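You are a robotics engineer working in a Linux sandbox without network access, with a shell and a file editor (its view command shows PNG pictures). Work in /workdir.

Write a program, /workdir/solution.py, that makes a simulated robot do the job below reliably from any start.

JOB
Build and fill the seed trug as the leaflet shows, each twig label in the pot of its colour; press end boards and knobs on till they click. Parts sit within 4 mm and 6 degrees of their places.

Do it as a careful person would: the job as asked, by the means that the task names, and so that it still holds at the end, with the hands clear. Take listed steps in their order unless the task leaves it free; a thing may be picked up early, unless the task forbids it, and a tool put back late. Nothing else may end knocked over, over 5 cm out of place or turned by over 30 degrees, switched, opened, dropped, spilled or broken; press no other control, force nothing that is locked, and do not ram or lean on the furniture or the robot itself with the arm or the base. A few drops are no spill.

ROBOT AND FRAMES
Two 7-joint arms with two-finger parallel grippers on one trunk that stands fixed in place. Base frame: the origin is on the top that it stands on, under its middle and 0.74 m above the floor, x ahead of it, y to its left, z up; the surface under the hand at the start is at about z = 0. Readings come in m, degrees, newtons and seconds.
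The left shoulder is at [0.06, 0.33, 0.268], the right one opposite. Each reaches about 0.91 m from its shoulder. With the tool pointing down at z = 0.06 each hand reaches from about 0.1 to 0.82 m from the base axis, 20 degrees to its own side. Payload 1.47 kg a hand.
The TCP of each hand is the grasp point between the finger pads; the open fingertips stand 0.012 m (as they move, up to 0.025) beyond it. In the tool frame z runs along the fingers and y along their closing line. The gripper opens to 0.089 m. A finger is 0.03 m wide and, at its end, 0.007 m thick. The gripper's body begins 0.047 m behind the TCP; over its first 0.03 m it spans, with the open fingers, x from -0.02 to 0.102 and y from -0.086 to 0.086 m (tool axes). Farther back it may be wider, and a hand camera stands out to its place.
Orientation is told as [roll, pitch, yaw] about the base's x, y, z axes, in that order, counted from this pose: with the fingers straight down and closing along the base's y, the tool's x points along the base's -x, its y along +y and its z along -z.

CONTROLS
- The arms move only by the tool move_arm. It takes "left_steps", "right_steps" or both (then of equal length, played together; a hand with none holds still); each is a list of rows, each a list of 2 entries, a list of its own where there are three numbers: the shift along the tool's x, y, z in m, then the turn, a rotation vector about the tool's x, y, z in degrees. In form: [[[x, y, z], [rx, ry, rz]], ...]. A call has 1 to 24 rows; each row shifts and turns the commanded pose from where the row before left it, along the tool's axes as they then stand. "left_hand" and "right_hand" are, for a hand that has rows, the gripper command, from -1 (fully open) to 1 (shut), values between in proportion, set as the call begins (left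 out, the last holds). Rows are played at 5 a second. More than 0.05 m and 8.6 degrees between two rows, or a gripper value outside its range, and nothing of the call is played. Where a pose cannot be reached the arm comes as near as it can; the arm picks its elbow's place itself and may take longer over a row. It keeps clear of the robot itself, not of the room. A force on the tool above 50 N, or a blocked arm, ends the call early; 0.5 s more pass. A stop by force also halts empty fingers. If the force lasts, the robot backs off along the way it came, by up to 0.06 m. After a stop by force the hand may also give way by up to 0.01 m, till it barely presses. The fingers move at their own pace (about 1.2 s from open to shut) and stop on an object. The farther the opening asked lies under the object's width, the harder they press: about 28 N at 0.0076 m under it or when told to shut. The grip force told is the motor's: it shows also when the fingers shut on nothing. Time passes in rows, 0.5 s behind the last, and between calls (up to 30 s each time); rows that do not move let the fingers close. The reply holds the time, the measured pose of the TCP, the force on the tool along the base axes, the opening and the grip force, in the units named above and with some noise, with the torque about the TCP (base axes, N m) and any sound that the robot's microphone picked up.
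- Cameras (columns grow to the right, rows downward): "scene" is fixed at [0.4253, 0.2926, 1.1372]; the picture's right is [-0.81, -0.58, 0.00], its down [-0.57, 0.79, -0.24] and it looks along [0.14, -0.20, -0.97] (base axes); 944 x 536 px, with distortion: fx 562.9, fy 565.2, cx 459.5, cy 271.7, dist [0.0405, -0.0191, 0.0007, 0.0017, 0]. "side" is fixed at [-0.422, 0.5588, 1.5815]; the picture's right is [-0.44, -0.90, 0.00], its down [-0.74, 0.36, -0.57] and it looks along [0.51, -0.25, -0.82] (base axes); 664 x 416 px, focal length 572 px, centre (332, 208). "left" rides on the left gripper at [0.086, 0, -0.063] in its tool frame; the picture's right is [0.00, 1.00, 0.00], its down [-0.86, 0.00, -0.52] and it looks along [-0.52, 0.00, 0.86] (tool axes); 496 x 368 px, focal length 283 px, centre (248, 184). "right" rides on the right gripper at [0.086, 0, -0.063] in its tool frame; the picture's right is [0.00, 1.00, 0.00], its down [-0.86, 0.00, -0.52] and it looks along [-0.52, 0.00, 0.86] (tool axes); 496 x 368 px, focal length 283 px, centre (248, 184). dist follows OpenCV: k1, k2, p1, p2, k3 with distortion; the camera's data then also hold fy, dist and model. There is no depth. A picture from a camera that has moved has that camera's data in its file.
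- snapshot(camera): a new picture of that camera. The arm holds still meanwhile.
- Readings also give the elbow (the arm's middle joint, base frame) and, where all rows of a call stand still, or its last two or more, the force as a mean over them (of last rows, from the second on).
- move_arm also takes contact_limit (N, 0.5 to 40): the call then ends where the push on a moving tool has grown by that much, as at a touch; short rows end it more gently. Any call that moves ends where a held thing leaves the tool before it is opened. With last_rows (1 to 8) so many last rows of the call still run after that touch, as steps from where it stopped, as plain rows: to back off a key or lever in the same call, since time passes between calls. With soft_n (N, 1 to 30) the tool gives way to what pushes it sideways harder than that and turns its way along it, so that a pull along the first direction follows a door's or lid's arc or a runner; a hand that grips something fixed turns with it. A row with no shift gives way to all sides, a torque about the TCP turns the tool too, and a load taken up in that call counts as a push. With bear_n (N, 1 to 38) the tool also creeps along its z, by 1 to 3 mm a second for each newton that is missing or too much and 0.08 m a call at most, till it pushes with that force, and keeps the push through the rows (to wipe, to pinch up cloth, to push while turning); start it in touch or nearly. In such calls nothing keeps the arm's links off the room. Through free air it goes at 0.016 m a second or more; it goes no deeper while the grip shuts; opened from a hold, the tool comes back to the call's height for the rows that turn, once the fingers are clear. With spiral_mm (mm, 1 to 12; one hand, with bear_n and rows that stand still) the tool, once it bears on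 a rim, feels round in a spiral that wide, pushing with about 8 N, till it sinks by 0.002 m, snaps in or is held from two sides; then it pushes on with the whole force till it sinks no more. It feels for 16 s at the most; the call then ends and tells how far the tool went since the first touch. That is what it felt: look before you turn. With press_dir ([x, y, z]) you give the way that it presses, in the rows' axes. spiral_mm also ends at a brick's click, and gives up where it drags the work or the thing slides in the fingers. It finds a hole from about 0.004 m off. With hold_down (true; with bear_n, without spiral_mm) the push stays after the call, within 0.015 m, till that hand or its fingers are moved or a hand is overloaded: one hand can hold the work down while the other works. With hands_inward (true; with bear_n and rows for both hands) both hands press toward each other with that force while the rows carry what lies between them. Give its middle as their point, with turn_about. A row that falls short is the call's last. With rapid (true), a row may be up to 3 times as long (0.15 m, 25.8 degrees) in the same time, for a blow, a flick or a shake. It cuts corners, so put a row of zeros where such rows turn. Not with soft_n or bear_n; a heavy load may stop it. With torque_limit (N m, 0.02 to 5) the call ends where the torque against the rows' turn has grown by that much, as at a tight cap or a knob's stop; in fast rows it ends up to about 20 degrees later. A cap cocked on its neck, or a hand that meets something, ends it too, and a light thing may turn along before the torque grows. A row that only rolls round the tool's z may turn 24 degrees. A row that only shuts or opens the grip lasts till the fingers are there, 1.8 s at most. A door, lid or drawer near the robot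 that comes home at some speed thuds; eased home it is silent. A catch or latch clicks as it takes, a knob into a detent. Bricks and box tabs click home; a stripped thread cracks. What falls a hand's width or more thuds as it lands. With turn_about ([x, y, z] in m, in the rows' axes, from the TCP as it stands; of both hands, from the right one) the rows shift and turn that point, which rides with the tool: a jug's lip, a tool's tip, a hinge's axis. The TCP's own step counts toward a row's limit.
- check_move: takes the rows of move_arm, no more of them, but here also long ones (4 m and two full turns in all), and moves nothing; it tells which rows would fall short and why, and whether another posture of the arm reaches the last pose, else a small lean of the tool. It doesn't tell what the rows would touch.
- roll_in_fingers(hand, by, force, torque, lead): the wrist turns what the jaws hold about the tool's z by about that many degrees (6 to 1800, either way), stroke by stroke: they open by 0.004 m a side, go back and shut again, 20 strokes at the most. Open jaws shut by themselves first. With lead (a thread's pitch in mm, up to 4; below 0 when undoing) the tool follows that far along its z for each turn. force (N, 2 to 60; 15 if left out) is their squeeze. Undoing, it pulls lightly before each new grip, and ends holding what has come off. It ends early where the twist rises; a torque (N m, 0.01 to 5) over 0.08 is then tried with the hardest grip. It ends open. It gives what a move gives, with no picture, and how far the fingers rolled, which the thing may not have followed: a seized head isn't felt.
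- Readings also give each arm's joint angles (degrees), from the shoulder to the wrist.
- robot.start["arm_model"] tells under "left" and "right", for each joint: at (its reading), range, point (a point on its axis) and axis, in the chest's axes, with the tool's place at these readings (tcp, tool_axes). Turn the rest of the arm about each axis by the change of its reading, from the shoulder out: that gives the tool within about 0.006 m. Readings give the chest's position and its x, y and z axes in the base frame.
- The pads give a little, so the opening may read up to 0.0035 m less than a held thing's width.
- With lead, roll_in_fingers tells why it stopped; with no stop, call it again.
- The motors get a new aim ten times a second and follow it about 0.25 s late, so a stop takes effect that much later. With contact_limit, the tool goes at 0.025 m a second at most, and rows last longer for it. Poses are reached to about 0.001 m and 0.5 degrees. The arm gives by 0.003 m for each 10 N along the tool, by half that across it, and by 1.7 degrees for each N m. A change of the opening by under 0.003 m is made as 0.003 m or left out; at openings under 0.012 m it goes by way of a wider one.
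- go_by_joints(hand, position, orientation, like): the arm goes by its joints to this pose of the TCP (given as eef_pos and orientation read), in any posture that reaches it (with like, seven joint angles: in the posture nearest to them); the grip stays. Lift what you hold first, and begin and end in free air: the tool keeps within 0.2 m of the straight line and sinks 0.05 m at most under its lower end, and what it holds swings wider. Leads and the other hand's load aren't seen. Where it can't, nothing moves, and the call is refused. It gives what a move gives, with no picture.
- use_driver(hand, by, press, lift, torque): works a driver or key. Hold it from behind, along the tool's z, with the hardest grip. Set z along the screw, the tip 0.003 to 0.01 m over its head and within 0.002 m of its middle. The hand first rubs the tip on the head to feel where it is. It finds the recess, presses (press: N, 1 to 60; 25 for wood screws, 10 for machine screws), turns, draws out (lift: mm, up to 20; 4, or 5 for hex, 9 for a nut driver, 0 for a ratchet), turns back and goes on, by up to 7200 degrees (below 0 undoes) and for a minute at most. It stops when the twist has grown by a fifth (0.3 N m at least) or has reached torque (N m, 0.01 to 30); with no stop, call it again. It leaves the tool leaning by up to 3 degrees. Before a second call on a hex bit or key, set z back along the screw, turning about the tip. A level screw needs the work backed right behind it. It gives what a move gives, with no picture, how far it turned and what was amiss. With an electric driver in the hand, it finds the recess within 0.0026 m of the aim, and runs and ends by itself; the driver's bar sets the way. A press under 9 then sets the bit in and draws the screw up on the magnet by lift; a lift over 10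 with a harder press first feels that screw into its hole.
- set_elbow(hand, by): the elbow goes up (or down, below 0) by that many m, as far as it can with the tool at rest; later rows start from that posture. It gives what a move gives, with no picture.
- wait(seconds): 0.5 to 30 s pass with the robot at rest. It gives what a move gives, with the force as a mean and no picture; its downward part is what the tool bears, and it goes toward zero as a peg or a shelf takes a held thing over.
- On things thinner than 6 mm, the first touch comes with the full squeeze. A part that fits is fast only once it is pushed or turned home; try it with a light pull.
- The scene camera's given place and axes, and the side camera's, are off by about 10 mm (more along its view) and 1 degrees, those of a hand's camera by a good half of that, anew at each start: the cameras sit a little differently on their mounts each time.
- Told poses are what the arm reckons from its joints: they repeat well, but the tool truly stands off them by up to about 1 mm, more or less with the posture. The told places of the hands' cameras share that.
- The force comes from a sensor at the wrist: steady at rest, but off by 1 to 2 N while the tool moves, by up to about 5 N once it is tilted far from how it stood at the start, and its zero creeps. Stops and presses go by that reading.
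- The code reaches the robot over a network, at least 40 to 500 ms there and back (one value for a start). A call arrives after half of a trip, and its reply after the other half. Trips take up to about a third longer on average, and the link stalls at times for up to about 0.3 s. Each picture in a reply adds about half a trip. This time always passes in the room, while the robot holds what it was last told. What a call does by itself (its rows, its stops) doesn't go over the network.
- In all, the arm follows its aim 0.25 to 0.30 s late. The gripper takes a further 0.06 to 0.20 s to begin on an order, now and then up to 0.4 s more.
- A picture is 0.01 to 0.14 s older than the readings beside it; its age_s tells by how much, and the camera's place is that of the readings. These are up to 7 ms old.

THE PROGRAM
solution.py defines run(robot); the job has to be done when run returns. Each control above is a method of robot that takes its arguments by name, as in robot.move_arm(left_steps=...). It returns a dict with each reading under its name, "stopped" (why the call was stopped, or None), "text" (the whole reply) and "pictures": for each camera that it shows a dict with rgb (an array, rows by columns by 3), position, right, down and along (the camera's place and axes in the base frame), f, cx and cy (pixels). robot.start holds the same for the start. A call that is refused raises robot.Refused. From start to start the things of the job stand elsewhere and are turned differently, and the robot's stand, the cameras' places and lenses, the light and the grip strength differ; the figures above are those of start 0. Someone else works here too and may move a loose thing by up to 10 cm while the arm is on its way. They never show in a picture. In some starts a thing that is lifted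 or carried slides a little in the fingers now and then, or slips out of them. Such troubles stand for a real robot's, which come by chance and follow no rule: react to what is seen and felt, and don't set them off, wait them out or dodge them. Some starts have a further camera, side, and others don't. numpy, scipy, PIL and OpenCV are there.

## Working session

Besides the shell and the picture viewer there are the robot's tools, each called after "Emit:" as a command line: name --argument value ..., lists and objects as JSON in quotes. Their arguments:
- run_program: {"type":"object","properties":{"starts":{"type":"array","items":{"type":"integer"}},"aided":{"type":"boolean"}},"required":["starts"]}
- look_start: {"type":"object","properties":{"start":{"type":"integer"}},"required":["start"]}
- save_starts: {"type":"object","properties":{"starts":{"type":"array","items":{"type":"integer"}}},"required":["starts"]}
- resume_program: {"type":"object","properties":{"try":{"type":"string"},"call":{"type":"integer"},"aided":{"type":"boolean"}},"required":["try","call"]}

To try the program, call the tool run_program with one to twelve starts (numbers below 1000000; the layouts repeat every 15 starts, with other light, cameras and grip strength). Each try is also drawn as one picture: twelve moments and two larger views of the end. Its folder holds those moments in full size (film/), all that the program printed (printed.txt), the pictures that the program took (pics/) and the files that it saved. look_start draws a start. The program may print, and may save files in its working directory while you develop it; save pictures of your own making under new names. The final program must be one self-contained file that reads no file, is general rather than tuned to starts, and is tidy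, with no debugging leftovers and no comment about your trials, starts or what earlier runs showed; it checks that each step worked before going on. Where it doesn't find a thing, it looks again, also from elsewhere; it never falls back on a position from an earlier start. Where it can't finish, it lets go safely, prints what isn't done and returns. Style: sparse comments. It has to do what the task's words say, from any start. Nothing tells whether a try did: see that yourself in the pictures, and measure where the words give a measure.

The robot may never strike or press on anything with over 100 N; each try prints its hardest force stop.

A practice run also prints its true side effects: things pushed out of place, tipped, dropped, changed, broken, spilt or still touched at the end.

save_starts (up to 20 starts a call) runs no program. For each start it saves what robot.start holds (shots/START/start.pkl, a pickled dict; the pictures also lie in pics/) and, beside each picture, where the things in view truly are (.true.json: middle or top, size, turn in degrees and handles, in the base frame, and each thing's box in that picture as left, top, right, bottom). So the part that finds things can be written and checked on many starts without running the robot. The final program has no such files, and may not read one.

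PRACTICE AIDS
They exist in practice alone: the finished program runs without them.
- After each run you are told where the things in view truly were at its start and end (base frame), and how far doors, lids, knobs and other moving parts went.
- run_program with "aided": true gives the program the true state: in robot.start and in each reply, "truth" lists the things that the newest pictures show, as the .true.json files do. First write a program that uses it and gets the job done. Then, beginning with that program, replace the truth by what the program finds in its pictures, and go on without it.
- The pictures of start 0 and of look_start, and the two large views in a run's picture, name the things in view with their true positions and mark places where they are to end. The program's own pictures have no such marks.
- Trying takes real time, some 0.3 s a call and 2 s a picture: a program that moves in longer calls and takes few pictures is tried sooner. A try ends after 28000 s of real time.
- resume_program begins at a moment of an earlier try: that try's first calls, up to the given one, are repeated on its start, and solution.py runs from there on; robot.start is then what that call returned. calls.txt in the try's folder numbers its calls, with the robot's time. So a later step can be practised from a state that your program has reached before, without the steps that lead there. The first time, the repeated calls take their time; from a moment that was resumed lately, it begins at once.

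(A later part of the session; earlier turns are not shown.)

View /workdir/v/a.png

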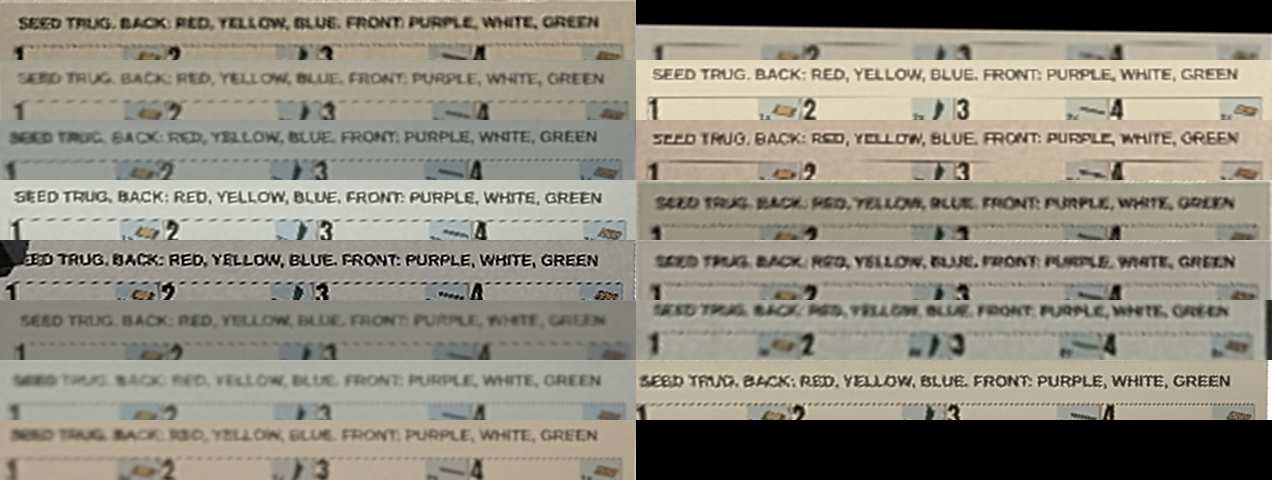

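```bash
cd /workdir && cat src/10_geometry.py src/20_arm.py
```

```text
"""Builds and fills the seed trug: finds each part by sight, fits it by sight and feel, and checks it."""
import contextlib
import copy
import itertools

import cv2
import numpy as np
from scipy.optimize import linear_sum_assignment
from scipy.spatial.transform import Rotation

MM = 0.001
UP = np.array([0.0, 0.0, 1.0])
CHANCE = np.random.default_rng(0)


class Trouble(Exception):
    """A step did not work."""


# ---------------------------------------------------------------- poses and boxes

def shift(x=0.0, y=0.0, z=0.0):
    pose = np.eye(4)
    pose[:3, 3] = x, y, z
    return pose


def turn(axis, degrees):
    pose = np.eye(4)
    i, j = {"x": (1, 2), "y": (2, 0), "z": (0, 1)}[axis]
    c, s = np.cos(np.radians(degrees)), np.sin(np.radians(degrees))
    pose[i, i], pose[i, j], pose[j, i], pose[j, j] = c, -s, s, c
    return pose


def flat(x, y, z, yaw=0.0):
    return shift(x, y, z) @ turn("z", yaw)


def twist(six):
    """The pose for a shift and a rotation vector, or one pose for each of many."""
    six = np.asarray(six, float)
    pose = np.tile(np.eye(4), six.shape[:-1] + (1, 1))
    pose[..., :3, 3], pose[..., :3, :3] = six[..., :3], Rotation.from_rotvec(six[..., 3:]).as_matrix()
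    return pose


def untwist(pose):
    return np.r_[pose[:3, 3], Rotation.from_matrix(pose[:3, :3]).as_rotvec()]


def inverse(pose):
    return np.linalg.inv(pose)


def apply(pose, points):
    return np.asarray(points) @ pose[:3, :3].T + pose[:3, 3]


def unit(v):
    return v / (np.linalg.norm(v, axis=-1, keepdims=True) + 1e-12)


def yaw_of(pose):
    return np.degrees(np.arctan2(pose[1, 0], pose[0, 0]))


def lean_of(pose):
    return np.degrees(np.arccos(np.clip(pose[2, 2], -1, 1)))


def apart(a, b):
    return np.linalg.norm(a[:3, 3] - b[:3, 3])


def angle_between(a, b):
    return np.degrees(Rotation.from_matrix(a[:3, :3].T @ b[:3, :3]).magnitude())


def raised(pose, by):
    return shift(z=by) @ pose


CORNERS = np.array(list(itertools.product((-1, 1), repeat=3)), float)


class Boxes:
    """Oriented boxes, each rounded off by a radius."""

    def __init__(self, poses=(), halves=(), radii=()):
        self.poses = np.reshape(poses, (-1, 4, 4))
        self.halves = np.reshape(halves, (-1, 3))
        self.radii = np.reshape(radii, -1)

    def __len__(self):
        return len(self.poses)

    def __add__(self, other):
        return join([self, other])

    def at(self, poses):
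        """Copies of the boxes at one pose or at each of many."""
        poses = np.reshape(poses, (-1, 1, 4, 4))
        return Boxes(poses @ self.poses, np.tile(self.halves, (len(poses), 1)), np.tile(self.radii, len(poses)))

    def grown(self, by):
        return Boxes(self.poses, self.halves, self.radii + by)

    def extents(self):
        return np.einsum("nij,nj->ni", abs(self.poses[:, :3, :3]), self.halves) + self.radii[:, None]

    def corners(self):
        local = CORNERS * (self.halves + self.radii[:, None])[:, None]
        return local @ self.poses[:, :3, :3].transpose(0, 2, 1) + self.poses[:, None, :3, 3]

    def bottom(self):
        return self.poses[:, 2, 3] - self.extents()[:, 2]

    def gaps(self, other, most=0.05):
        """For each box, a lower bound of its distance from the other boxes."""
        gaps = np.full(len(self), most)
        offset = other.poses[None, :, :3, 3] - self.poses[:, None, :3, 3]
        near = (abs(offset) < self.extents()[:, None] + other.extents()[None] + most).all(2)
        i, j = np.nonzero(near)
        if not len(i):
            return gaps
        mine = self.poses[i, :3, :3].transpose(0, 2, 1)
        theirs = other.poses[j, :3, :3].transpose(0, 2, 1)
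        offset = offset[i, j]
        crossed = np.cross(mine[:, :, None], theirs[:, None]).reshape(-1, 9, 3)
        axes = unit(np.concatenate([mine, theirs, crossed, offset[:, None]], 1))
        across = axes.transpose(0, 2, 1)
        room = (abs(offset[:, None] @ across) - self.halves[i, None] @ abs(mine @ across)
                - other.halves[j, None] @ abs(theirs @ across))[:, 0]
        room[abs(axes).sum(2) < 0.5] = -1.0
        np.minimum.at(gaps, i, room.max(1) - self.radii[i] - other.radii[j])
        return gaps

    def hide(self, eye, points):
        """Which points the boxes hide from the eye."""
        if not len(self) or not len(points):
            return np.zeros(len(points), bool)
        low, high = np.minimum(points.min(0), eye), np.maximum(points.max(0), eye)
        centres, extents = self.poses[:, :3, 3], self.extents()
        near = ((centres + extents > low) & (centres - extents < high)).all(1)
        axes = self.poses[near, :3, :3]
        start = (points[None] - centres[near, None]) @ axes
        way = (eye - points)[None] @ axes + 1e-12
        half = (self.halves + self.radii[:, None])[near, None]
        a, b = (-half - start) / way, (half - start) / way
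        return (np.minimum(a, b).max(2).clip(0) < np.maximum(a, b).min(2).clip(None, 1)).any(0)


def join(groups):
    groups = [Boxes(), *groups]
    return Boxes(*(np.concatenate([getattr(g, part) for g in groups]) for part in ("poses", "halves", "radii")))


# Sizes of shapes are written in mm.

def block(x0, x1, y0, y1, z0, z1):
    low, high = np.array([x0, y0, z0]) * MM, np.array([x1, y1, z1]) * MM
    return Boxes(shift(*(low + high) / 2), abs(high - low) / 2, 0.0)


def bar(a, b, width=0.0, depth=0.0, radius=0.0):
    a, b = np.array(a) * MM, np.array(b) * MM
    along = unit(b - a)
    side = unit(np.cross(along, np.eye(3)[abs(along).argmin()]))
    pose = shift(*(a + b) / 2)
    pose[:3, :3] = np.stack([np.cross(side, along), side, along], 1)
    return Boxes(pose, [width * MM / 2, depth * MM / 2, np.linalg.norm(b - a) / 2], radius * MM)


def drum(radius, z0, z1, sides=8):
    half = radius * np.tan(np.pi / sides)
    return block(-radius, radius, -half, half, z0, z1).at([turn("z", 360 * k / sides) for k in range(sides // 2)])


# ---------------------------------------------------------------- the robot's body

HANDS = ("left", "right")
FULL_OPENING = 0.0888
LINKS = np.array([[0, 0, 0], [0, 0, 0], [0, 0, 293], [52.5, 0, 0], [-77.5, 0, 342.5], [0, 0, 0], [-76, 0, 97]]) * MM
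TOOL = shift(z=0.1498) @ turn("z", 180)
FINGERS_DOWN = turn("y", 180)
LENS = shift(0.086, 0, -0.063) @ turn("y", -31.1) @ turn("z", 90)
LINK_BOXES = {
    1: bar((0, -45, 0), (0, 45, 0), radius=62) + bar((0, 0, 0), (20, 0, 250), radius=60),
    3: join([bar((0, -45, 0), (0, 45, 0), radius=52), bar((0, 0, 0), (-77, 0, 120), radius=52),
             bar((-77, 0, 120), (-77, 0, 230), radius=47)]),
    4: bar((0, 0, -110), (0, 0, 0), depth=45, radius=45),
    5: bar((0, -40, 0), (0, 40, 0), radius=47) + bar((-76, 0, 5), (-76, 0, 65), radius=45),
}
MAST = join([drum(52, 0, 50), block(-130, 45, -32, 32, 0, 125), block(-65, -20, -22, 22, 0, 1000),
             block(-110, 80, -70, 70, 680, 1000)])
COLUMN = drum(80, 0, 16) + drum(62, 0, 300)
PALM = join([block(-23, 23, -53, 53, -77, -45), block(-31, 31, -53, 53, -115, -77),
             block(-38, 38, -53, 53, -180, -115), block(-58, -30, -18, 18, -119, -79)])
CAMERA_BODY = block(72, 104, -14, 14, -96, -58) + bar((34, 0, -122), (82, 0, -88), 9, 9)


def finger_swing(opening):
    return np.arcsin((opening / 2 - 0.0089) / 0.055)


def tip_reach(opening):
    """How far the fingertips stand beyond the TCP."""
    return 0.055 * np.cos(finger_swing(opening)) - 0.030


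def finger_boxes(opening):
    y, tip = opening / 2 / MM, tip_reach(opening) / MM
    swing = finger_swing(opening) + np.radians(26)
    knuckle = (0, 35 + 47 * np.sin(swing), -90 + 47 * np.cos(swing))
    finger = join([block(-15.3, 15.3, y, y + 7, tip - 38, tip), block(-10, 10, y, y + 14, tip - 38, tip - 13),
                   block(-15, 15, y + 1, y + 19, tip - 54, tip - 38),
                   bar((0, y + 14, tip - 48), knuckle, 8, 0, radius=7), bar(knuckle, (0, 35, -90), radius=8)])
    return finger.at([np.eye(4), turn("z", 180)])


def hand_boxes(opening):
    return finger_boxes(opening) + PALM + CAMERA_BODY


class Arm:
    """Kinematics of one arm; joint angles in degrees, many postures at a time."""

    def __init__(self, model, chest):
        self.shoulder = np.array(model["point"][0]) + chest
        self.sign = np.sign(model["axis"][0][2])
        self.limits = np.array(model["range"]) + [[8, -8], [8, -8], [8, -8], [36, -25], [8, -8], [8, -8], [12, -12]]
        self.column = COLUMN.at(shift(*self.shoulder[:2]))

    def frames(self, joints):
        joints = np.radians(np.reshape(joints, (-1, 7)))
        pose, frames = shift(*self.shoulder), []
        for k in range(7):
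            i, j, angle = (2, 0, joints[:, k]) if k % 2 else (0, 1, self.sign * joints[:, k])
            step = np.tile(shift(*LINKS[k]), (len(joints), 1, 1))
            step[:, i, i] = step[:, j, j] = np.cos(angle)
            step[:, j, i], step[:, i, j] = np.sin(angle), -np.sin(angle)
            pose = pose @ step
            frames.append(pose)
        return frames + [pose @ TOOL]

    def tool(self, joints):
        return self.frames(joints)[-1]

    def links(self, joints):
        """The links' boxes, one group for each link."""
        frames = self.frames(joints)
        return [boxes.at(frames[k]) for k, boxes in LINK_BOXES.items()]

    def first_guess(self, poses):
        along = poses[:, :3, 2]
        knee = poses[:, :3, 3] - 0.2468 * along - self.shoulder
        bearing = np.arctan2(knee[:, 1], knee[:, 0])
        pitch = np.arctan2(along[:, 0] * np.cos(bearing) + along[:, 1] * np.sin(bearing), along[:, 2]) % (2 * np.pi)
        out = np.hypot(knee[:, 0], knee[:, 1]) + 0.076 * np.cos(pitch)
        height = knee[:, 2] - 0.076 * np.sin(pitch)
        upper, fore = np.hypot(0.0525, 0.293), np.hypot(0.0775, 0.3425)
        bend = np.arccos(np.clip((out ** 2 + height ** 2 - upper ** 2 - fore ** 2) / (2 * upper * fore), -1, 0.98))
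        lift = np.arctan2(out, height) - np.arctan2(fore * np.sin(bend), upper + fore * np.cos(bend))
        joints = np.zeros((len(poses), 7))
        joints[:, 0] = self.sign * np.degrees(bearing)
        joints[:, 1] = np.degrees(lift) - 10.2
        joints[:, 3] = np.degrees(bend) + 22.9
        joints[:, 5] = np.degrees(pitch) - joints[:, 1] - joints[:, 3]
        rest = self.tool(joints)[:, :3, :3].transpose(0, 2, 1) @ poses[:, :3, :3]
        joints[:, 6] = self.sign * np.degrees(np.arctan2(rest[:, 1, 0] - rest[:, 0, 1], rest[:, 0, 0] + rest[:, 1, 1]))
        return joints

    def solve(self, poses):
        """Elbow-up postures for the tool poses, and which of them can be taken."""
        poses = np.reshape(poses, (-1, 4, 4))
        joints = self.first_guess(poses)
        for _ in range(9):
            frames = self.frames(joints)
            tool = frames[-1]
            error = np.c_[poses[:, :3, 3] - tool[:, :3, 3],
                          0.1 * np.cross(tool[:, :3, :3], poses[:, :3, :3], axis=1).sum(2)]
            axes = np.stack([f[:, :3, 1] if k % 2 else self.sign * f[:, :3, 2] for k, f in enumerate(frames[:7])], 1)
            levers = tool[:, None, :3, 3] - np.stack([f[:, :3, 3] for f in frames[:7]], 1)
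            jacobian = np.concatenate([np.cross(axes, levers), 0.2 * axes], 2)
            ease = -np.radians(joints) * [0, 0, 0.7, 0, 0.2, 0, 0]
            wanted = error - (ease[:, None] @ jacobian)[:, 0]
            square = jacobian.transpose(0, 2, 1) @ jacobian + 2e-6 * np.eye(6)
            step = ease + (jacobian @ np.linalg.solve(square, wanted[..., None]))[..., 0]
            joints += np.degrees(step / np.maximum(1, abs(step).max(1, keepdims=True) / 0.5))
        joints = (joints + 180) % 360 - 180
        within = ((joints > self.limits[:, 0]) & (joints < self.limits[:, 1])).all(1)
        return joints, within & (abs(error).max(1) < 0.001)
```

```bash
cd /workdir && cat src/30_shapes.py
```

```text
# ---------------------------------------------------------------- the shapes of the parts

PAINTS = {"red": (1.3, -0.3), "yellow": (0.38, -1.4), "blue": (-0.35, 0.37),
          "purple": (0.62, 0.65), "white": (0.21, -0.22), "green": (-0.55, -0.75)}
SURFACES = ("none", "any", "paint", "wood", "pale", "sage", "dark", "ruddy", "soil", "print", *PAINTS)
EDGE = np.dtype([("point", float, 3), ("along", float, 3), ("faces", float, (2, 3)), ("surface", int),
                 ("sharp", bool), ("depth", float)])


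def edge(a, b, faces, surface, depth, sharp=True, spacing=7.0):
    """Samples of the edge from a to b, where two faces with these normals meet."""
    a, b = np.array(a, float), np.array(b, float)
    count = int(np.ceil(np.linalg.norm(b - a) / spacing))
    samples = np.zeros(count, EDGE)
    samples["point"] = (a + (b - a) * (np.arange(count)[:, None] + 0.5) / count) * MM
    samples["along"], samples["faces"], samples["sharp"] = unit(b - a), unit(np.array(faces, float)), sharp
    samples["surface"], samples["depth"] = SURFACES.index(surface), depth * MM
    return samples


def placed(edges, pose):
    edges = edges.copy()
    edges["point"] = apply(pose, edges["point"])
    edges["along"], edges["faces"] = edges["along"] @ pose[:3, :3].T, edges["faces"] @ pose[:3, :3].T
    return edges


def prism(outline, z0, z1, surface, depth, corners=True):
    """Edges of a prism whose outline runs anticlockwise, or clockwise round a hole."""
    points = np.c_[outline, np.zeros(len(outline))]
    ends = np.roll(points, -1, 0)
    sides = np.cross(ends - points, UP)
    edges = []
    for k, (a, b) in enumerate(zip(points, ends)):
        edges += [edge(a + z * UP, b + z * UP, (face, sides[k]), surface, depth) for z, face in ((z0, -UP), (z1, UP))]
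        if corners:
            edges.append(edge(a + z0 * UP, a + z1 * UP, (sides[k - 1], sides[k]), surface, depth))
    return np.concatenate(edges)


def upright(half_outline, thickness, surface, depth):
    """Edges of a board that stands along x, from the right half of its outline."""
    outline = half_outline + [(-x, z) for x, z in reversed(half_outline)]
    return placed(prism(outline, -thickness / 2, thickness / 2, surface, depth), turn("x", 90))


def oblong(x0, x1, y0, y1):
    return [(x0, y0), (x1, y0), (x1, y1), (x0, y1)]


def lathe(profile, surface, depth, sides=24):
    """Edges of a turned shape; the profile of (radius, height) runs with the material on its left."""
    profile = np.array([(r, 0, z) for r, z in profile], float)
    normals = unit(np.cross([0, 1, 0], np.diff(profile, axis=0)))
    facet = [turn("z", side * 180 / sides)[:3, :3] for side in (-1, 1)]
    edges = []
    for k, normal in enumerate(normals):
        if abs(normal[0]) > 0.3 and np.linalg.norm(profile[k + 1] - profile[k]) > 3:
            edges.append(edge(profile[k], profile[k + 1], [f @ normal for f in facet], surface, depth, False, 4.0))
        if k:
            edges.append(edge(profile[k] - [0, 1, 0], profile[k] + [0, 1, 0], normals[k - 1:k + 1], surface, depth,
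                              normals[k - 1] @ normal < 0.5))
    return np.concatenate([placed(np.concatenate(edges), turn("z", 360 * k / sides)) for k in range(sides)])


def hole(x, y, radius, z0, z1, surface, depth, sides):
    profile = [(radius + 1, z1), (radius, z1), (radius, z0), (radius + 1, z0)]
    edges = lathe(profile, surface, depth, sides)
    return placed(edges[edges["sharp"]], shift(x * MM, y * MM))


def both(edges):
    return np.concatenate([edges, placed(edges, turn("z", 180))])


def twice(boxes):
    return boxes.at([np.eye(4), turn("z", 180)])


class Shape:
    """What a part looks like and what room it takes; the origin lies under its middle."""

    def __init__(self, name, edges, boxes, heart, repeat=180, solid=None):
        self.name, self.boxes, self.repeat = name, boxes, repeat
        self.solid = boxes if solid is None else solid
        self.heart, self.heart_surface = np.array(heart[0]) * MM, SURFACES.index(heart[1])
        edges = np.concatenate(edges)
        beside = Boxes([shift(*p) for p in edges["point"] + 0.7 * MM * unit(edges["faces"].sum(1))],
                       np.zeros((len(edges), 3)), np.zeros(len(edges)))
        self.edges = np.random.default_rng(0).permutation(edges[beside.gaps(self.solid, MM) > 0])
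        self.radius = np.hypot(*self.edges["point"][:, :2].T).max()


POT_PLACES = {"red": (-66, 35), "yellow": (0, 35), "blue": (66, 35),
              "purple": (-66, -35), "white": (0, -35), "green": (66, -35)}

FLOOR = Shape(
    "floor",
    [prism(oblong(-125, 125, -84, 84), 0, 14, "wood", 8),
     both(prism(oblong(99.7, 110.3, -30.5, 30.5)[::-1], 0, 14, "none", 2, corners=False)),
     both(prism(oblong(89.3, 97.5, -57.7, 57.7), 14, 32, "none", 3))],
    block(-125, 125, -84, 84, 0, 14) + twice(block(89.3, 97.5, -57.7, 57.7, 14, 32)), ((0, 0, 14), "wood"))

END_BOXES = join([block(-82, 82, -5, 5, 0, 15.5), block(-65.5, 65.5, -5, 5, 15.5, 36), block(-16, 16, -5, 5, 36, 112),
                  twice(block(74.8, 82, -5, 5, 15.5, 38)), block(-30, 30, -5, 5, -13, 0),
                  twice(block(-32, 0, -5, 5, 0, 90.7).at(shift(0.0655, 0, 0.036) @ turn("y", -33.08)))])
END = Shape(
    "end board",
    [upright([(82, 0), (82, 38), (76.3, 38), (74.8, 33), (74.8, 15.5), (65.5, 15.5), (65.5, 36), (16, 112)],
             10, "sage", 4),
     prism(oblong(-30, 30, -5, 5), -13, 0, "none", 3), lathe([(4, 113), (4, 133), (3, 134.5), (0, 134.5)], "none", 2, 16)],
    END_BOXES + drum(4, 112, 134, 4), ((0, 0, 50), "sage"), solid=END_BOXES + drum(2.7, 112, 133, 4))

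SLAT = Shape(
    "slat", [upright([(98, 0), (99.4, 4), (99.4, 14), (110.6, 14), (110.6, 4), (112, 0), (123, 0), (123, 34)],
                     8, "pale", 3.5)],
    join([block(-123, 123, -4, 4, 14, 34), block(-99.4, 99.4, -4, 4, 0, 14), twice(block(110.7, 123, -4, 4, 0, 14))]),
    ((0, 0, 30), "pale"))

PLATE = Shape(
    "pot plate",
    [prism(oblong(-99, 99, -65, 65), 0, 6, "wood", 5)] + [hole(x, y, 20.5, 0, 6, "wood", 4, 20)
                                                         for x, y in POT_PLACES.values()],
    join([block(-99, 99, -14.5, 14.5, 0, 6), twice(block(-99, 99, 55.5, 65, 0, 6)),
          twice(block(86.5, 99, -65, 65, 0, 6)), twice(block(20.5, 45.5, -65, 65, 0, 6))]), ((0, 0, 6), "wood"))

HANDLE = Shape(
    "handle", [prism(oblong(-122, 122, -11, 11), 0, 12, "wood", 7), both(hole(105, 0, 4.6, 0, 12, "none", 2, 12))],
    block(-122, 122, -11, 11, 0, 12), ((0, 0, 8), "wood"))

POT = Shape(
    "pot",
    [lathe([(0, 0), (15, 0), (16.9, 9)], "any", 6), lathe([(16.9, 9), (21.6, 32)], "paint", 6),
     lathe([(21.6, 32), (23.1, 33.5), (23.3, 44.5), (22.4, 45.8), (21.2, 46.2)], "paint", 2),
     lathe([(21.2, 46.2), (20.5, 45.6), (20.45, 43)], "none", 1),
     lathe([(20, 45), (20, 46.2), (0, 46.2)], "soil", 5)],
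    drum(23.3, 32, 46.5, 12) + drum(21.6, 16, 32) + drum(18.3, 0, 16), ((0, 0, 42), "soil"), 0,
    drum(21, 32, 41) + drum(16, 16, 32) + drum(13.5, 0, 16))

LABEL = Shape(
    "label",
    [lathe([(0, 0), (3.5, 0), (4.5, 2), (4.5, 42)], "dark", 3.5, 16), lathe([(4.5, 42), (4.5, 71)], "wood", 3.5, 16),
     lathe([(4.5, 71), (4.5, 86.5), (3.3, 88), (0, 88)], "paint", 3.5, 16)],
    drum(4.5, 0, 88, 4), ((0, 0, 57), "any"), 0, drum(3, 0, 87, 4))

KNOB = Shape(
    "knob", [lathe([(0, 0), (9, 0), (9.7, 1.5), (9.7, 14.5), (8.6, 17), (6, 19), (0, 20)], "ruddy", 5)],
    drum(10, 0, 20), ((0, 0, 12), "ruddy"), 0, drum(8, 1, 16))

END_RACK = Shape("end rack", [prism(oblong(-60, 60, -48, 48), 0, 18, "dark", 6)],
                 block(-60, 60, -48, 48, 0, 18), ((0, 0, 18), "dark"))
SLAT_RACK = Shape("slat rack", [prism(oblong(-50, 50, -40, 40), 0, 12, "dark", 5)],
                  block(-50, 50, -41, 41, 0, 23), ((0, 0, 12), "dark"), solid=block(-48, 48, -40, 40, 0, 12))
HOLDER = Shape("label holder", [prism(oblong(-118, 118, -17, 17), 0, 26, "dark", 7)],
               block(-118, 118, -17, 17, 0, 26), ((0, 0, 20), "any"))

LEAFLET_FACE = shift(0, -0.09, 0.006) @ turn("x", 58)
LEAFLET = Shape(
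    "leaflet", [placed(prism(oblong(-212, 212, 0, 296), -2, 0, "pale", 7), LEAFLET_FACE)],
    block(-215, 215, -6, 310, -8, 1).at(LEAFLET_FACE) + block(-215, 215, 50, 108, 0, 220), ((0, -11, 131), "print"), 360,
    block(-212, 212, 0, 296, -2, 0).at(LEAFLET_FACE))

STOCK = {END_RACK: [(END, shift(0, y, 0.018)) for y in (-0.027, 0.027)],
         SLAT_RACK: [(SLAT, shift(0, y, 0.012)) for y in (-0.026, 0.026)],
         HOLDER: [(LABEL, shift(0.04 * k - 0.1, 0, 0.005)) for k in range(6)]}
PLATE_STAND = 0.009
PAINTED = {shape: np.array([apply(turn("z", yaw), (r * MM, 0, z * MM)) for yaw in range(0, 360, 15)])
           for shape, r, z in ((POT, 21.8, 45), (LABEL, 1.5, 83))}


class Thing:
    """A part where it is believed to be, with the things that rest in it."""

    def __init__(self, shape, pose, carrier=None):
        self.shape, self.pose, self.carrier, self.load = shape, pose, None, []
        self.colour, self.tints, self.seen_from = "", [], np.inf
        self.rest_on(carrier)

    def __str__(self):
        return f"{self.colour} {self.shape.name}".strip()

    def rest_on(self, carrier):
        if self.carrier:
            self.carrier.load.remove(self)
        self.carrier = carrier
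        if carrier:
            carrier.load.append(self)

    def with_load(self):
        return [self] + [thing for part in self.load for thing in part.with_load()]

    def move(self, pose):
        change = pose @ inverse(self.pose)
        for thing in self.with_load():
            thing.pose = change @ thing.pose

    def edges(self):
        edges = self.shape.edges.copy()
        edges["surface"][edges["surface"] == SURFACES.index("paint")] = SURFACES.index(self.colour or "any")
        return edges

    def whole(self):
        """Its shape in its colour, together with what rests in it."""
        if not self.load or self.shape is HOLDER:
            shape = copy.copy(self.shape)
            shape.edges = self.edges()
            return shape
        parts = [(part.shape, inverse(self.pose) @ part.pose) for part in self.with_load()]
        return Shape(self.shape.name, [placed(shape.edges, pose) for shape, pose in parts],
                     join(shape.boxes.at(pose) for shape, pose in parts), ((0, 0, 25), "any"),
                     solid=join(shape.solid.at(pose) for shape, pose in parts))

    def boxes(self):
        return self.shape.boxes.at(self.pose)

    def solid(self):
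        return self.shape.solid.at(self.pose)
```

```bash
cd /workdir && cat src/40_sight.py
```

```text
# ---------------------------------------------------------------- seeing

TABLE = ((0.0, 1.1), (-0.46, 0.46))
RESTING = np.array([0.02, 0.02, 0.0002, 0.001, 0.001, 0.2])
NUDGED = np.array([0.003, 0.003, 0.0002, 0.001, 0.001, 0.03])
MOUNTING = np.array([0.008, 0.008, 0.012, 0.017, 0.017, 0.017])
POSTURE = np.array([0.0006, 0.0006, 0.0006, 0.0015, 0.0015, 0.0015])
GRIPPED = np.array([0.004, 0.0005, 0.004, 0.004, 0.06, 0.004])


def ramp(values, zero, one):
    return np.clip((values - zero) / (one - zero), 0, 1)


def blurred(image, size):
    return cv2.blur(image.astype(np.float32), (size, size))


def grid(xs, ys, step):
    x, y = np.meshgrid(np.arange(*xs, step), np.arange(*ys, step))
    return np.stack([x.ravel(), y.ravel(), np.zeros(x.size)], 1)


class Camera:
    """What is learned about a camera: how it sits on its mount, and how it shows the table's blue."""

    def __init__(self):
        self.pose = np.eye(4)
        self.table = None


class View:
    """One picture, with the robot's body as it stood then."""

    def __init__(self, picture, camera, body):
        self.camera, self.body, self.nudge = camera, body, np.eye(4)
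        self.told = shift(*picture["position"])
        axes = np.transpose([picture["right"], picture["down"], picture["along"]])
        self.told[:3, :3] = Rotation.from_matrix(axes).as_matrix()
        self.lens = np.array([[picture["f"], 0, picture["cx"] - 0.5],
                              [0, picture.get("fy", picture["f"]), picture["cy"] - 0.5], [0, 0, 1]])
        rgb = np.asarray(picture["rgb"], np.float32)
        self.size = np.array(rgb.shape[1::-1])
        if "dist" in picture:
            maps = cv2.initUndistortRectifyMap(self.lens, np.array(picture["dist"], float), None, self.lens,
                                               tuple(self.size), cv2.CV_32FC1)
            rgb = cv2.remap(rgb, *maps, cv2.INTER_CUBIC, borderMode=cv2.BORDER_REPLICATE).clip(0, 255)
        self.rgb = rgb
        logs = np.log(cv2.GaussianBlur(rgb, (0, 0), 0.8) + 2)
        if camera.table is None:
            spots = grid((0.15, 0.85), (-0.3, 0.3), 0.01)
            colours = self.read(logs, self.project(spots[self.frames(spots)]))
            blue = colours[:, 2] - colours[:, 0]
            camera.table = np.median(colours[blue > np.percentile(blue, 80) - 0.15], 0)
        self.logs = logs - camera.table
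        self.surfaces = self.sort_surfaces()

    def sort_surfaces(self):
        r, g, b = self.logs.transpose(2, 0, 1)
        red, warm, light = r - g, r - b, (r + g + b) / 3
        timber = ramp(warm, 0.55, 0.7) * ramp(red, 0.1, 0.2) * ramp(red, 1.0, 0.8)
        other = ramp(np.hypot(red, b - g), 0.12, 0.25)
        other = np.maximum(other, ramp(light, -0.7, -1.0))
        pale = ramp(warm, 0.25, 0.38) * ramp(warm, 0.78, 0.65) * ramp(light, -1.0, -0.7) * ramp(red, 0.05, 0.14)
        ink = (cv2.dilate(light, np.ones((7, 7))) - light > 0.5) & (cv2.dilate(pale, np.ones((7, 7))) > 0.5)
        printed = ramp(blurred(ink, 25), 0.03, 0.1) * ramp(blurred(other < 0.25, 25), 0.3, 0.15)
        layers = [0 * r, other, other, timber, pale,
                  ramp(g - (r + b) / 2, 0.09, 0.15) * ramp(red, 0.2, 0.1),
                  timber * ramp(light, 0.0, -0.2), ramp(red, 0.6, 0.8) * ramp(b - g, 0.25, 0.1),
                  ramp(warm, 0.15, 0.4) * ramp(light, -0.35, -0.65) * ramp(red, 0.95, 0.7) * ramp(red, -0.1, 0.1),
                  ramp(blurred(printed, 70), 0.5, 0.7)]
        for paint in PAINTS.values():
            likeness = (red + 1j * (b - g)) / complex(*paint)
            depth = ramp(abs(likeness), 0.45, 0.65) * ramp(abs(likeness), 2.0, 1.6)
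            layers.append(depth * ramp(abs(np.angle(likeness)), 0.42, 0.25))
        return np.array([(255 * layer).astype(np.uint8) for layer in layers])

    @property
    def pose(self):
        return self.told @ self.camera.pose @ self.nudge

    @property
    def eye(self):
        return self.pose[:3, 3]

    def project(self, points):
        rays = apply(inverse(self.pose), points) @ self.lens.T
        return rays[..., :2] / np.maximum(rays[..., 2:], 1e-3)

    def frames(self, points, margin=4):
        pixels = self.project(points)
        ahead = apply(inverse(self.pose), points)[..., 2] > 0.02
        return ahead & ((pixels > margin) & (pixels < self.size - 1 - margin)).all(-1)

    @staticmethod
    def read(image, pixels):
        x, y = np.rint(pixels).astype(int).T
        return image[y.clip(0, image.shape[0] - 1), x.clip(0, image.shape[1] - 1)]

    def free_of(self, boxes):
        """A mask of the pixels that these boxes do not cover."""
        mask = np.ones(self.size[::-1], np.uint8)
        corners = boxes.corners()
        ahead = apply(inverse(self.pose), corners)[..., 2] > 0.004
        for pixels, keep in zip(self.project(corners), ahead):
            if keep.sum() > 2:
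                cv2.fillConvexPoly(mask, cv2.convexHull(pixels[keep].clip(-20000, 20000).astype(np.int32)), 0)
        mask[[0, -1]] = mask[:, [0, -1]] = 0
        return mask

    def outline(self, shape, poses, mask, samples):
        """For each pose, at how many samples the shape's colour ends on its outline, and out of how many."""
        edges = shape.edges[shape.edges["surface"] > 0][:samples]
        out = unit(edges["faces"].sum(1))
        relative = (inverse(self.pose) @ poses).astype(np.float32)
        eyes = -(relative[:, None, :3, 3] @ relative[:, :3, :3])[:, 0]
        first, second = (eyes @ face.T > (face * edges["point"]).sum(1) for face in edges["faces"].transpose(1, 0, 2))
        pose, sample = np.nonzero(first != second)
        cameras = (self.lens.astype(np.float32) @ relative[:, :3])[pose]
        shown, free = [], 1
        for offset in (-edges["depth"][:, None], np.maximum(edges["depth"][:, None], 0.005)):
            points = np.c_[edges["point"] + out * offset, np.ones(len(edges))].astype(np.float32)
            rays = np.einsum("nij,nj->in", cameras, points[sample])
            x, y = (rays[:2] / np.maximum(rays[2], 1e-4) + 0.5).clip(0, self.size[:, None] - 1).astype(int)
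            shown.append(self.surfaces[edges["surface"][sample], y, x] / 255)
            free = free * mask[y, x]
        found = np.bincount(pose, free * shown[0] * (1 - 0.8 * shown[1]), len(poses))
        return found, np.bincount(pose, 0.35 + 0.65 * free, len(poses))

    def find(self, shape, rest, covered, around=None, within=0.14):
        """Where the shape shows best, resting on the table as `rest` does, and how well."""
        mask = self.free_of(self.body + covered)
        step = 0.006 if shape.name == LEAFLET.name else 0.004
        spots = grid(*TABLE, step) if around is None else grid(*np.add.outer(around[:2], (-within, within)), step)
        heart = apply(rest, shape.heart)
        hearts = spots + heart * UP
        pixels = self.project(hearts)
        shows = self.read(self.surfaces[shape.heart_surface], pixels) > 70
        spots = spots[self.frames(hearts) & shows & (self.read(mask, pixels) > 0)]
        centred = shift(-heart[0], -heart[1]) @ rest
        standing = lean_of(rest) < 1
        turn_step = np.degrees(1.7 * step / max(shape.radius, 0 if standing else 0.045))
        yaws = np.arange(0, (shape.repeat if standing else 360) or 1, turn_step)
        turned = np.array([turn("z", yaw) @ centred for yaw in yaws])
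        if shape.name == LEAFLET.name and len(spots):
            turned = turned[turned[:, :3, :3] @ LEAFLET_FACE[:3, 2] @ unit(self.eye - np.median(spots, 0)) > 0.5]

        def spread(some, scale):
            turns = CHANCE.normal(size=(len(some), 1)) * np.radians(turn_step) * scale * 0.6 * (len(yaws) > 1)
            some[:, :3, :3] = Rotation.from_rotvec(turns * UP).as_matrix() @ some[:, :3, :3]
            some[:, :2, 3] += CHANCE.normal(size=(len(some), 2)) * step * scale * 0.6
            return some

        return best_pose({self: mask}, shape, turned, spots, spread)

    def visible_edges(self, thing, others):
        """The thing's edge samples that show in this view, and which of them lie on its outline."""
        edges = placed(thing.edges(), thing.pose)
        sight = unit(self.eye - edges["point"])
        facing = np.einsum("nij,nj->ni", edges["faces"], sight) > 0
        outline = facing[:, 0] != facing[:, 1]
        keep = (outline | (facing[:, 0] & edges["sharp"])) & self.frames(edges["point"], 6)
        keep &= (abs((sight * edges["along"]).sum(1)) < 0.95) & (edges["surface"] != SURFACES.index("soil"))
        edges, outline, sight = edges[keep], outline[keep], sight[keep]
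        lifted = edges["point"] + 0.3 * MM * unit(edges["faces"].sum(1)) + MM * sight
        keep = ~(thing.solid() + others + self.body).hide(self.eye, lifted)
        return edges[keep], outline[keep]

    def tint(self, thing, others):
        """The colour of the thing's paint as (weight, red, blue), if it shows."""
        points = apply(thing.pose, PAINTED[thing.shape])
        points = points[self.frames(points)]
        points = points[~(others + self.body).hide(self.eye, points)]
        if len(points) < len(PAINTED[thing.shape]) / 3:
            return []
        r, g, b = self.read(self.logs, self.project(points)).T
        return [(len(points) / np.linalg.norm(points[0] - self.eye) ** 4, np.median(r - g), np.median(b - g))]

    def table_top(self):
        """The outline of the table's top, as far as it shows."""
        spots = grid(*TABLE, 0.01)
        blue = (self.read(self.surfaces[SURFACES.index("any")], self.project(spots)) < 60) & self.frames(spots)
        blue = cv2.erode(blue.reshape(len(np.unique(spots[:, 1])), -1).astype(np.uint8), np.ones((3, 3)))
        return cv2.convexHull(spots[blue.ravel() > 0, :2].astype(np.float32))

    def match(self, edges, outline, reach):
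        """Where the picture has an edge within reach of each sample: pixels, normals and weights."""
        pixels = self.project(edges["point"])
        along = unit(self.project(edges["point"] + MM * edges["along"]) - pixels)
        normals = along[:, ::-1] * [-1, 1]
        outward = self.project(edges["point"] + MM * unit(edges["faces"].sum(1))) - pixels
        normals *= np.where((outward * normals).sum(1) < 0, -1, 1)[:, None]
        offsets = np.arange(-reach - 2, reach + 2.01, 0.5)
        line = pixels[:, None] + normals[:, None] * offsets[:, None]
        profile = np.mean([cv2.remap(self.rgb, (line + along[:, None] * k).astype(np.float32), None, cv2.INTER_CUBIC,
                                     borderMode=cv2.BORDER_REPLICATE) for k in (-1, 0, 1)], 0)
        slope = np.linalg.norm(profile[:, 4:-2] - profile[:, 2:-4], axis=2)
        strength = slope[:, 1:-1] / (25 + profile[:, 4:-4].mean(2))
        peaks = (slope[:, 1:-1] >= slope[:, 2:]) & (slope[:, 1:-1] > slope[:, :-2])
        x, y = np.rint(line).clip(0, self.size - 1).astype(int).transpose(2, 0, 1)
        own = self.surfaces[edges["surface"][:, None], y, x] / 255
        fits = 0.15 + (own[:, :-8] - own[:, 8:]).clip(0) * outline[:, None]
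        scores = np.sqrt(strength) * peaks * fits * np.exp(-(offsets[4:-4] / reach) ** 2)
        rows, best = np.arange(len(edges)), scores.argmax(1)
        a, b, c = (slope[rows, best + k] for k in range(3))
        found = offsets[4:-4][best] + (0.25 * (a - c) / (a - 2 * b + c - 1e-9)).clip(-0.5, 0.5)
        weights = ramp(strength[rows, best], 0.04, 0.25) * peaks[rows, best]
        return pixels + normals * found[:, None], normals, weights


def best_pose(masks, shape, turned, shifts, spread):
    """The pose, near one of the turned poses after one of the shifts, at which the outline shows best, and how well."""
    if not len(turned) or not len(shifts):
        return None, 0.0

    def scores(some, samples):
        parts = np.array_split(some, len(some) * samples // 100000 + 1)
        found, count = np.sum([np.hstack([view.outline(shape, part, mask, samples) for part in parts])
                               for view, mask in masks.items()], 0)
        return found / (count + 1)

    def best(some, samples, keep):
        return some[np.argsort(-scores(some, samples))[:keep]]

    def moved(poses, by):
        poses[..., :3, 3] += by
        return poses

    total = (shape.edges["surface"] > 0).sum()
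    samples = min(total, max(24, total // 12, 1500000 // len(turned) // len(shifts)))
    rough = np.array([scores(moved(np.tile(pose, (len(shifts), 1, 1)), shifts), samples) for pose in turned])
    i, j = np.unravel_index(np.argsort(-rough, None)[:4000], rough.shape)
    poses = best(moved(turned[i], shifts[j]), min(total, max(300, total // 3)), 60)
    for scale, keep in ((1.0, 20), (0.6, 8), (0.3, 1)):
        poses = best(np.concatenate([poses, spread(np.repeat(poses, 400 // len(poses), 0), scale)]), total, keep)
    return poses[0], scores(poses, total)[0]


def solids(things, but=None):
    return join([thing.solid().grown(MM) for thing in things if thing is not but])


def leverage(frame, points, pulls):
    pulls = pulls @ frame[:3, :3]
    return np.c_[pulls, np.cross(apply(inverse(frame), points), pulls)]


def fit(views, slack, things, reaches=(4, 3, 2, 1.5), cameras=(), axes=None):
    """Moves each thing in `slack`, within its slack, till the edges of it and its load lie on those in the views.

    The listed cameras are set right on their mounts as well. The slack counts along the base's axes, or in the
    frames in `axes`. Returns the standard deviations that remain for each thing.
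    """
    unknowns = [*slack, *cameras, *views]
    place = {unknown: slice(6 * k, 6 * k + 6) for k, unknown in enumerate(unknowns)}
    stiffness = np.concatenate([*slack.values(), *[MOUNTING] * len(cameras), *[POSTURE] * len(views)]) ** -2.0
    moved = np.concatenate([np.zeros(6 * len(slack)), *[untwist(camera.pose) for camera in cameras],
                            *[untwist(view.nudge) for view in views]])

    def frame_of(thing):
        return (axes or {}).get(thing, shift(*apply(thing.pose, thing.shape.heart)))

    owners = {part: thing for thing in sorted(slack, key=lambda t: -len(t.with_load())) for part in thing.with_load()}
    for reach in reaches:
        matches = []
        for part, owner in owners.items():
            others = solids(things, part)
            for view in views:
                edges, outline = view.visible_edges(part, others)
                use = outline | (reach < 5)
                if use.sum() > 2:
                    found = view.match(edges[use], outline[use], reach)
                    matches.append((view, part, owner, apply(inverse(part.pose), edges["point"][use]), *found))
        for _ in range(4):
            normal, pull = np.diag(stiffness), -stiffness * moved
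            for view, part, owner, local, pixels, normals, weights in matches:
                points = apply(part.pose, local)
                here, seen = view.project(points), apply(inverse(view.pose), points)
                misses = ((pixels - here) * normals).sum(1)
                pulls = np.c_[normals * view.lens[0, 0], -((here - view.lens[:2, 2]) * normals).sum(1)] / seen[:, 2:]
                pulls = pulls @ view.pose[:3, :3].T
                rows = {owner: leverage(frame_of(owner), points, pulls), view: -leverage(view.pose, points, pulls)}
                if view.camera in cameras:
                    rows[view.camera] = rows[view]
                weights = weights / (1 + (misses / (0.3 * reach)) ** 2) ** 2 / 0.7 ** 2
                index = np.r_[tuple(place[unknown] for unknown in rows)]
                jacobian = np.hstack(list(rows.values()))
                normal[np.ix_(index, index)] += jacobian.T * weights @ jacobian
                pull[index] += jacobian.T @ (weights * misses)
            step = np.linalg.solve(normal, pull)
            moved += step
            poses = {part: frame_of(owner) @ twist(step[place[owner]]) @ inverse(frame_of(owner)) @ part.pose
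                     for part, owner in owners.items()}
            for part, pose in poses.items():
                part.pose = pose
            for camera in cameras:
                camera.pose = camera.pose @ twist(step[place[camera]])
            for view in views:
                view.nudge = view.nudge @ twist(step[place[view]])
    deviations = np.sqrt(np.diag(np.linalg.inv(normal)))
    return {thing: deviations[place[thing]] for thing in slack}


def support(views, parts, things):
    """The share of the parts' outlines that the views bear out, and the number of samples that this rests on."""
    hits = []
    for part, view in itertools.product(parts, views):
        edges, outline = view.visible_edges(part, solids(things, part))
        edges = edges[outline & (edges["surface"] > 0)]
        if len(edges):
            near = max(1.2, 1.1 * MM * view.lens[0, 0] / apart(view.pose, part.pose))
            pixels, normals, weights = view.match(edges, np.ones(len(edges), bool), np.ceil(2 * near))
            misses = abs(((pixels - view.project(edges["point"])) * normals).sum(1))
            x, y = np.rint(pixels - 2 * normals).clip(0, view.size - 1).astype(int).T
            hits.append((misses < near) & (weights > 0.15) & (view.surfaces[edges["surface"], y, x] > 60))
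    hits = np.concatenate([[], *hits])
    return (hits.mean() if len(hits) else 0.0), len(hits)
```

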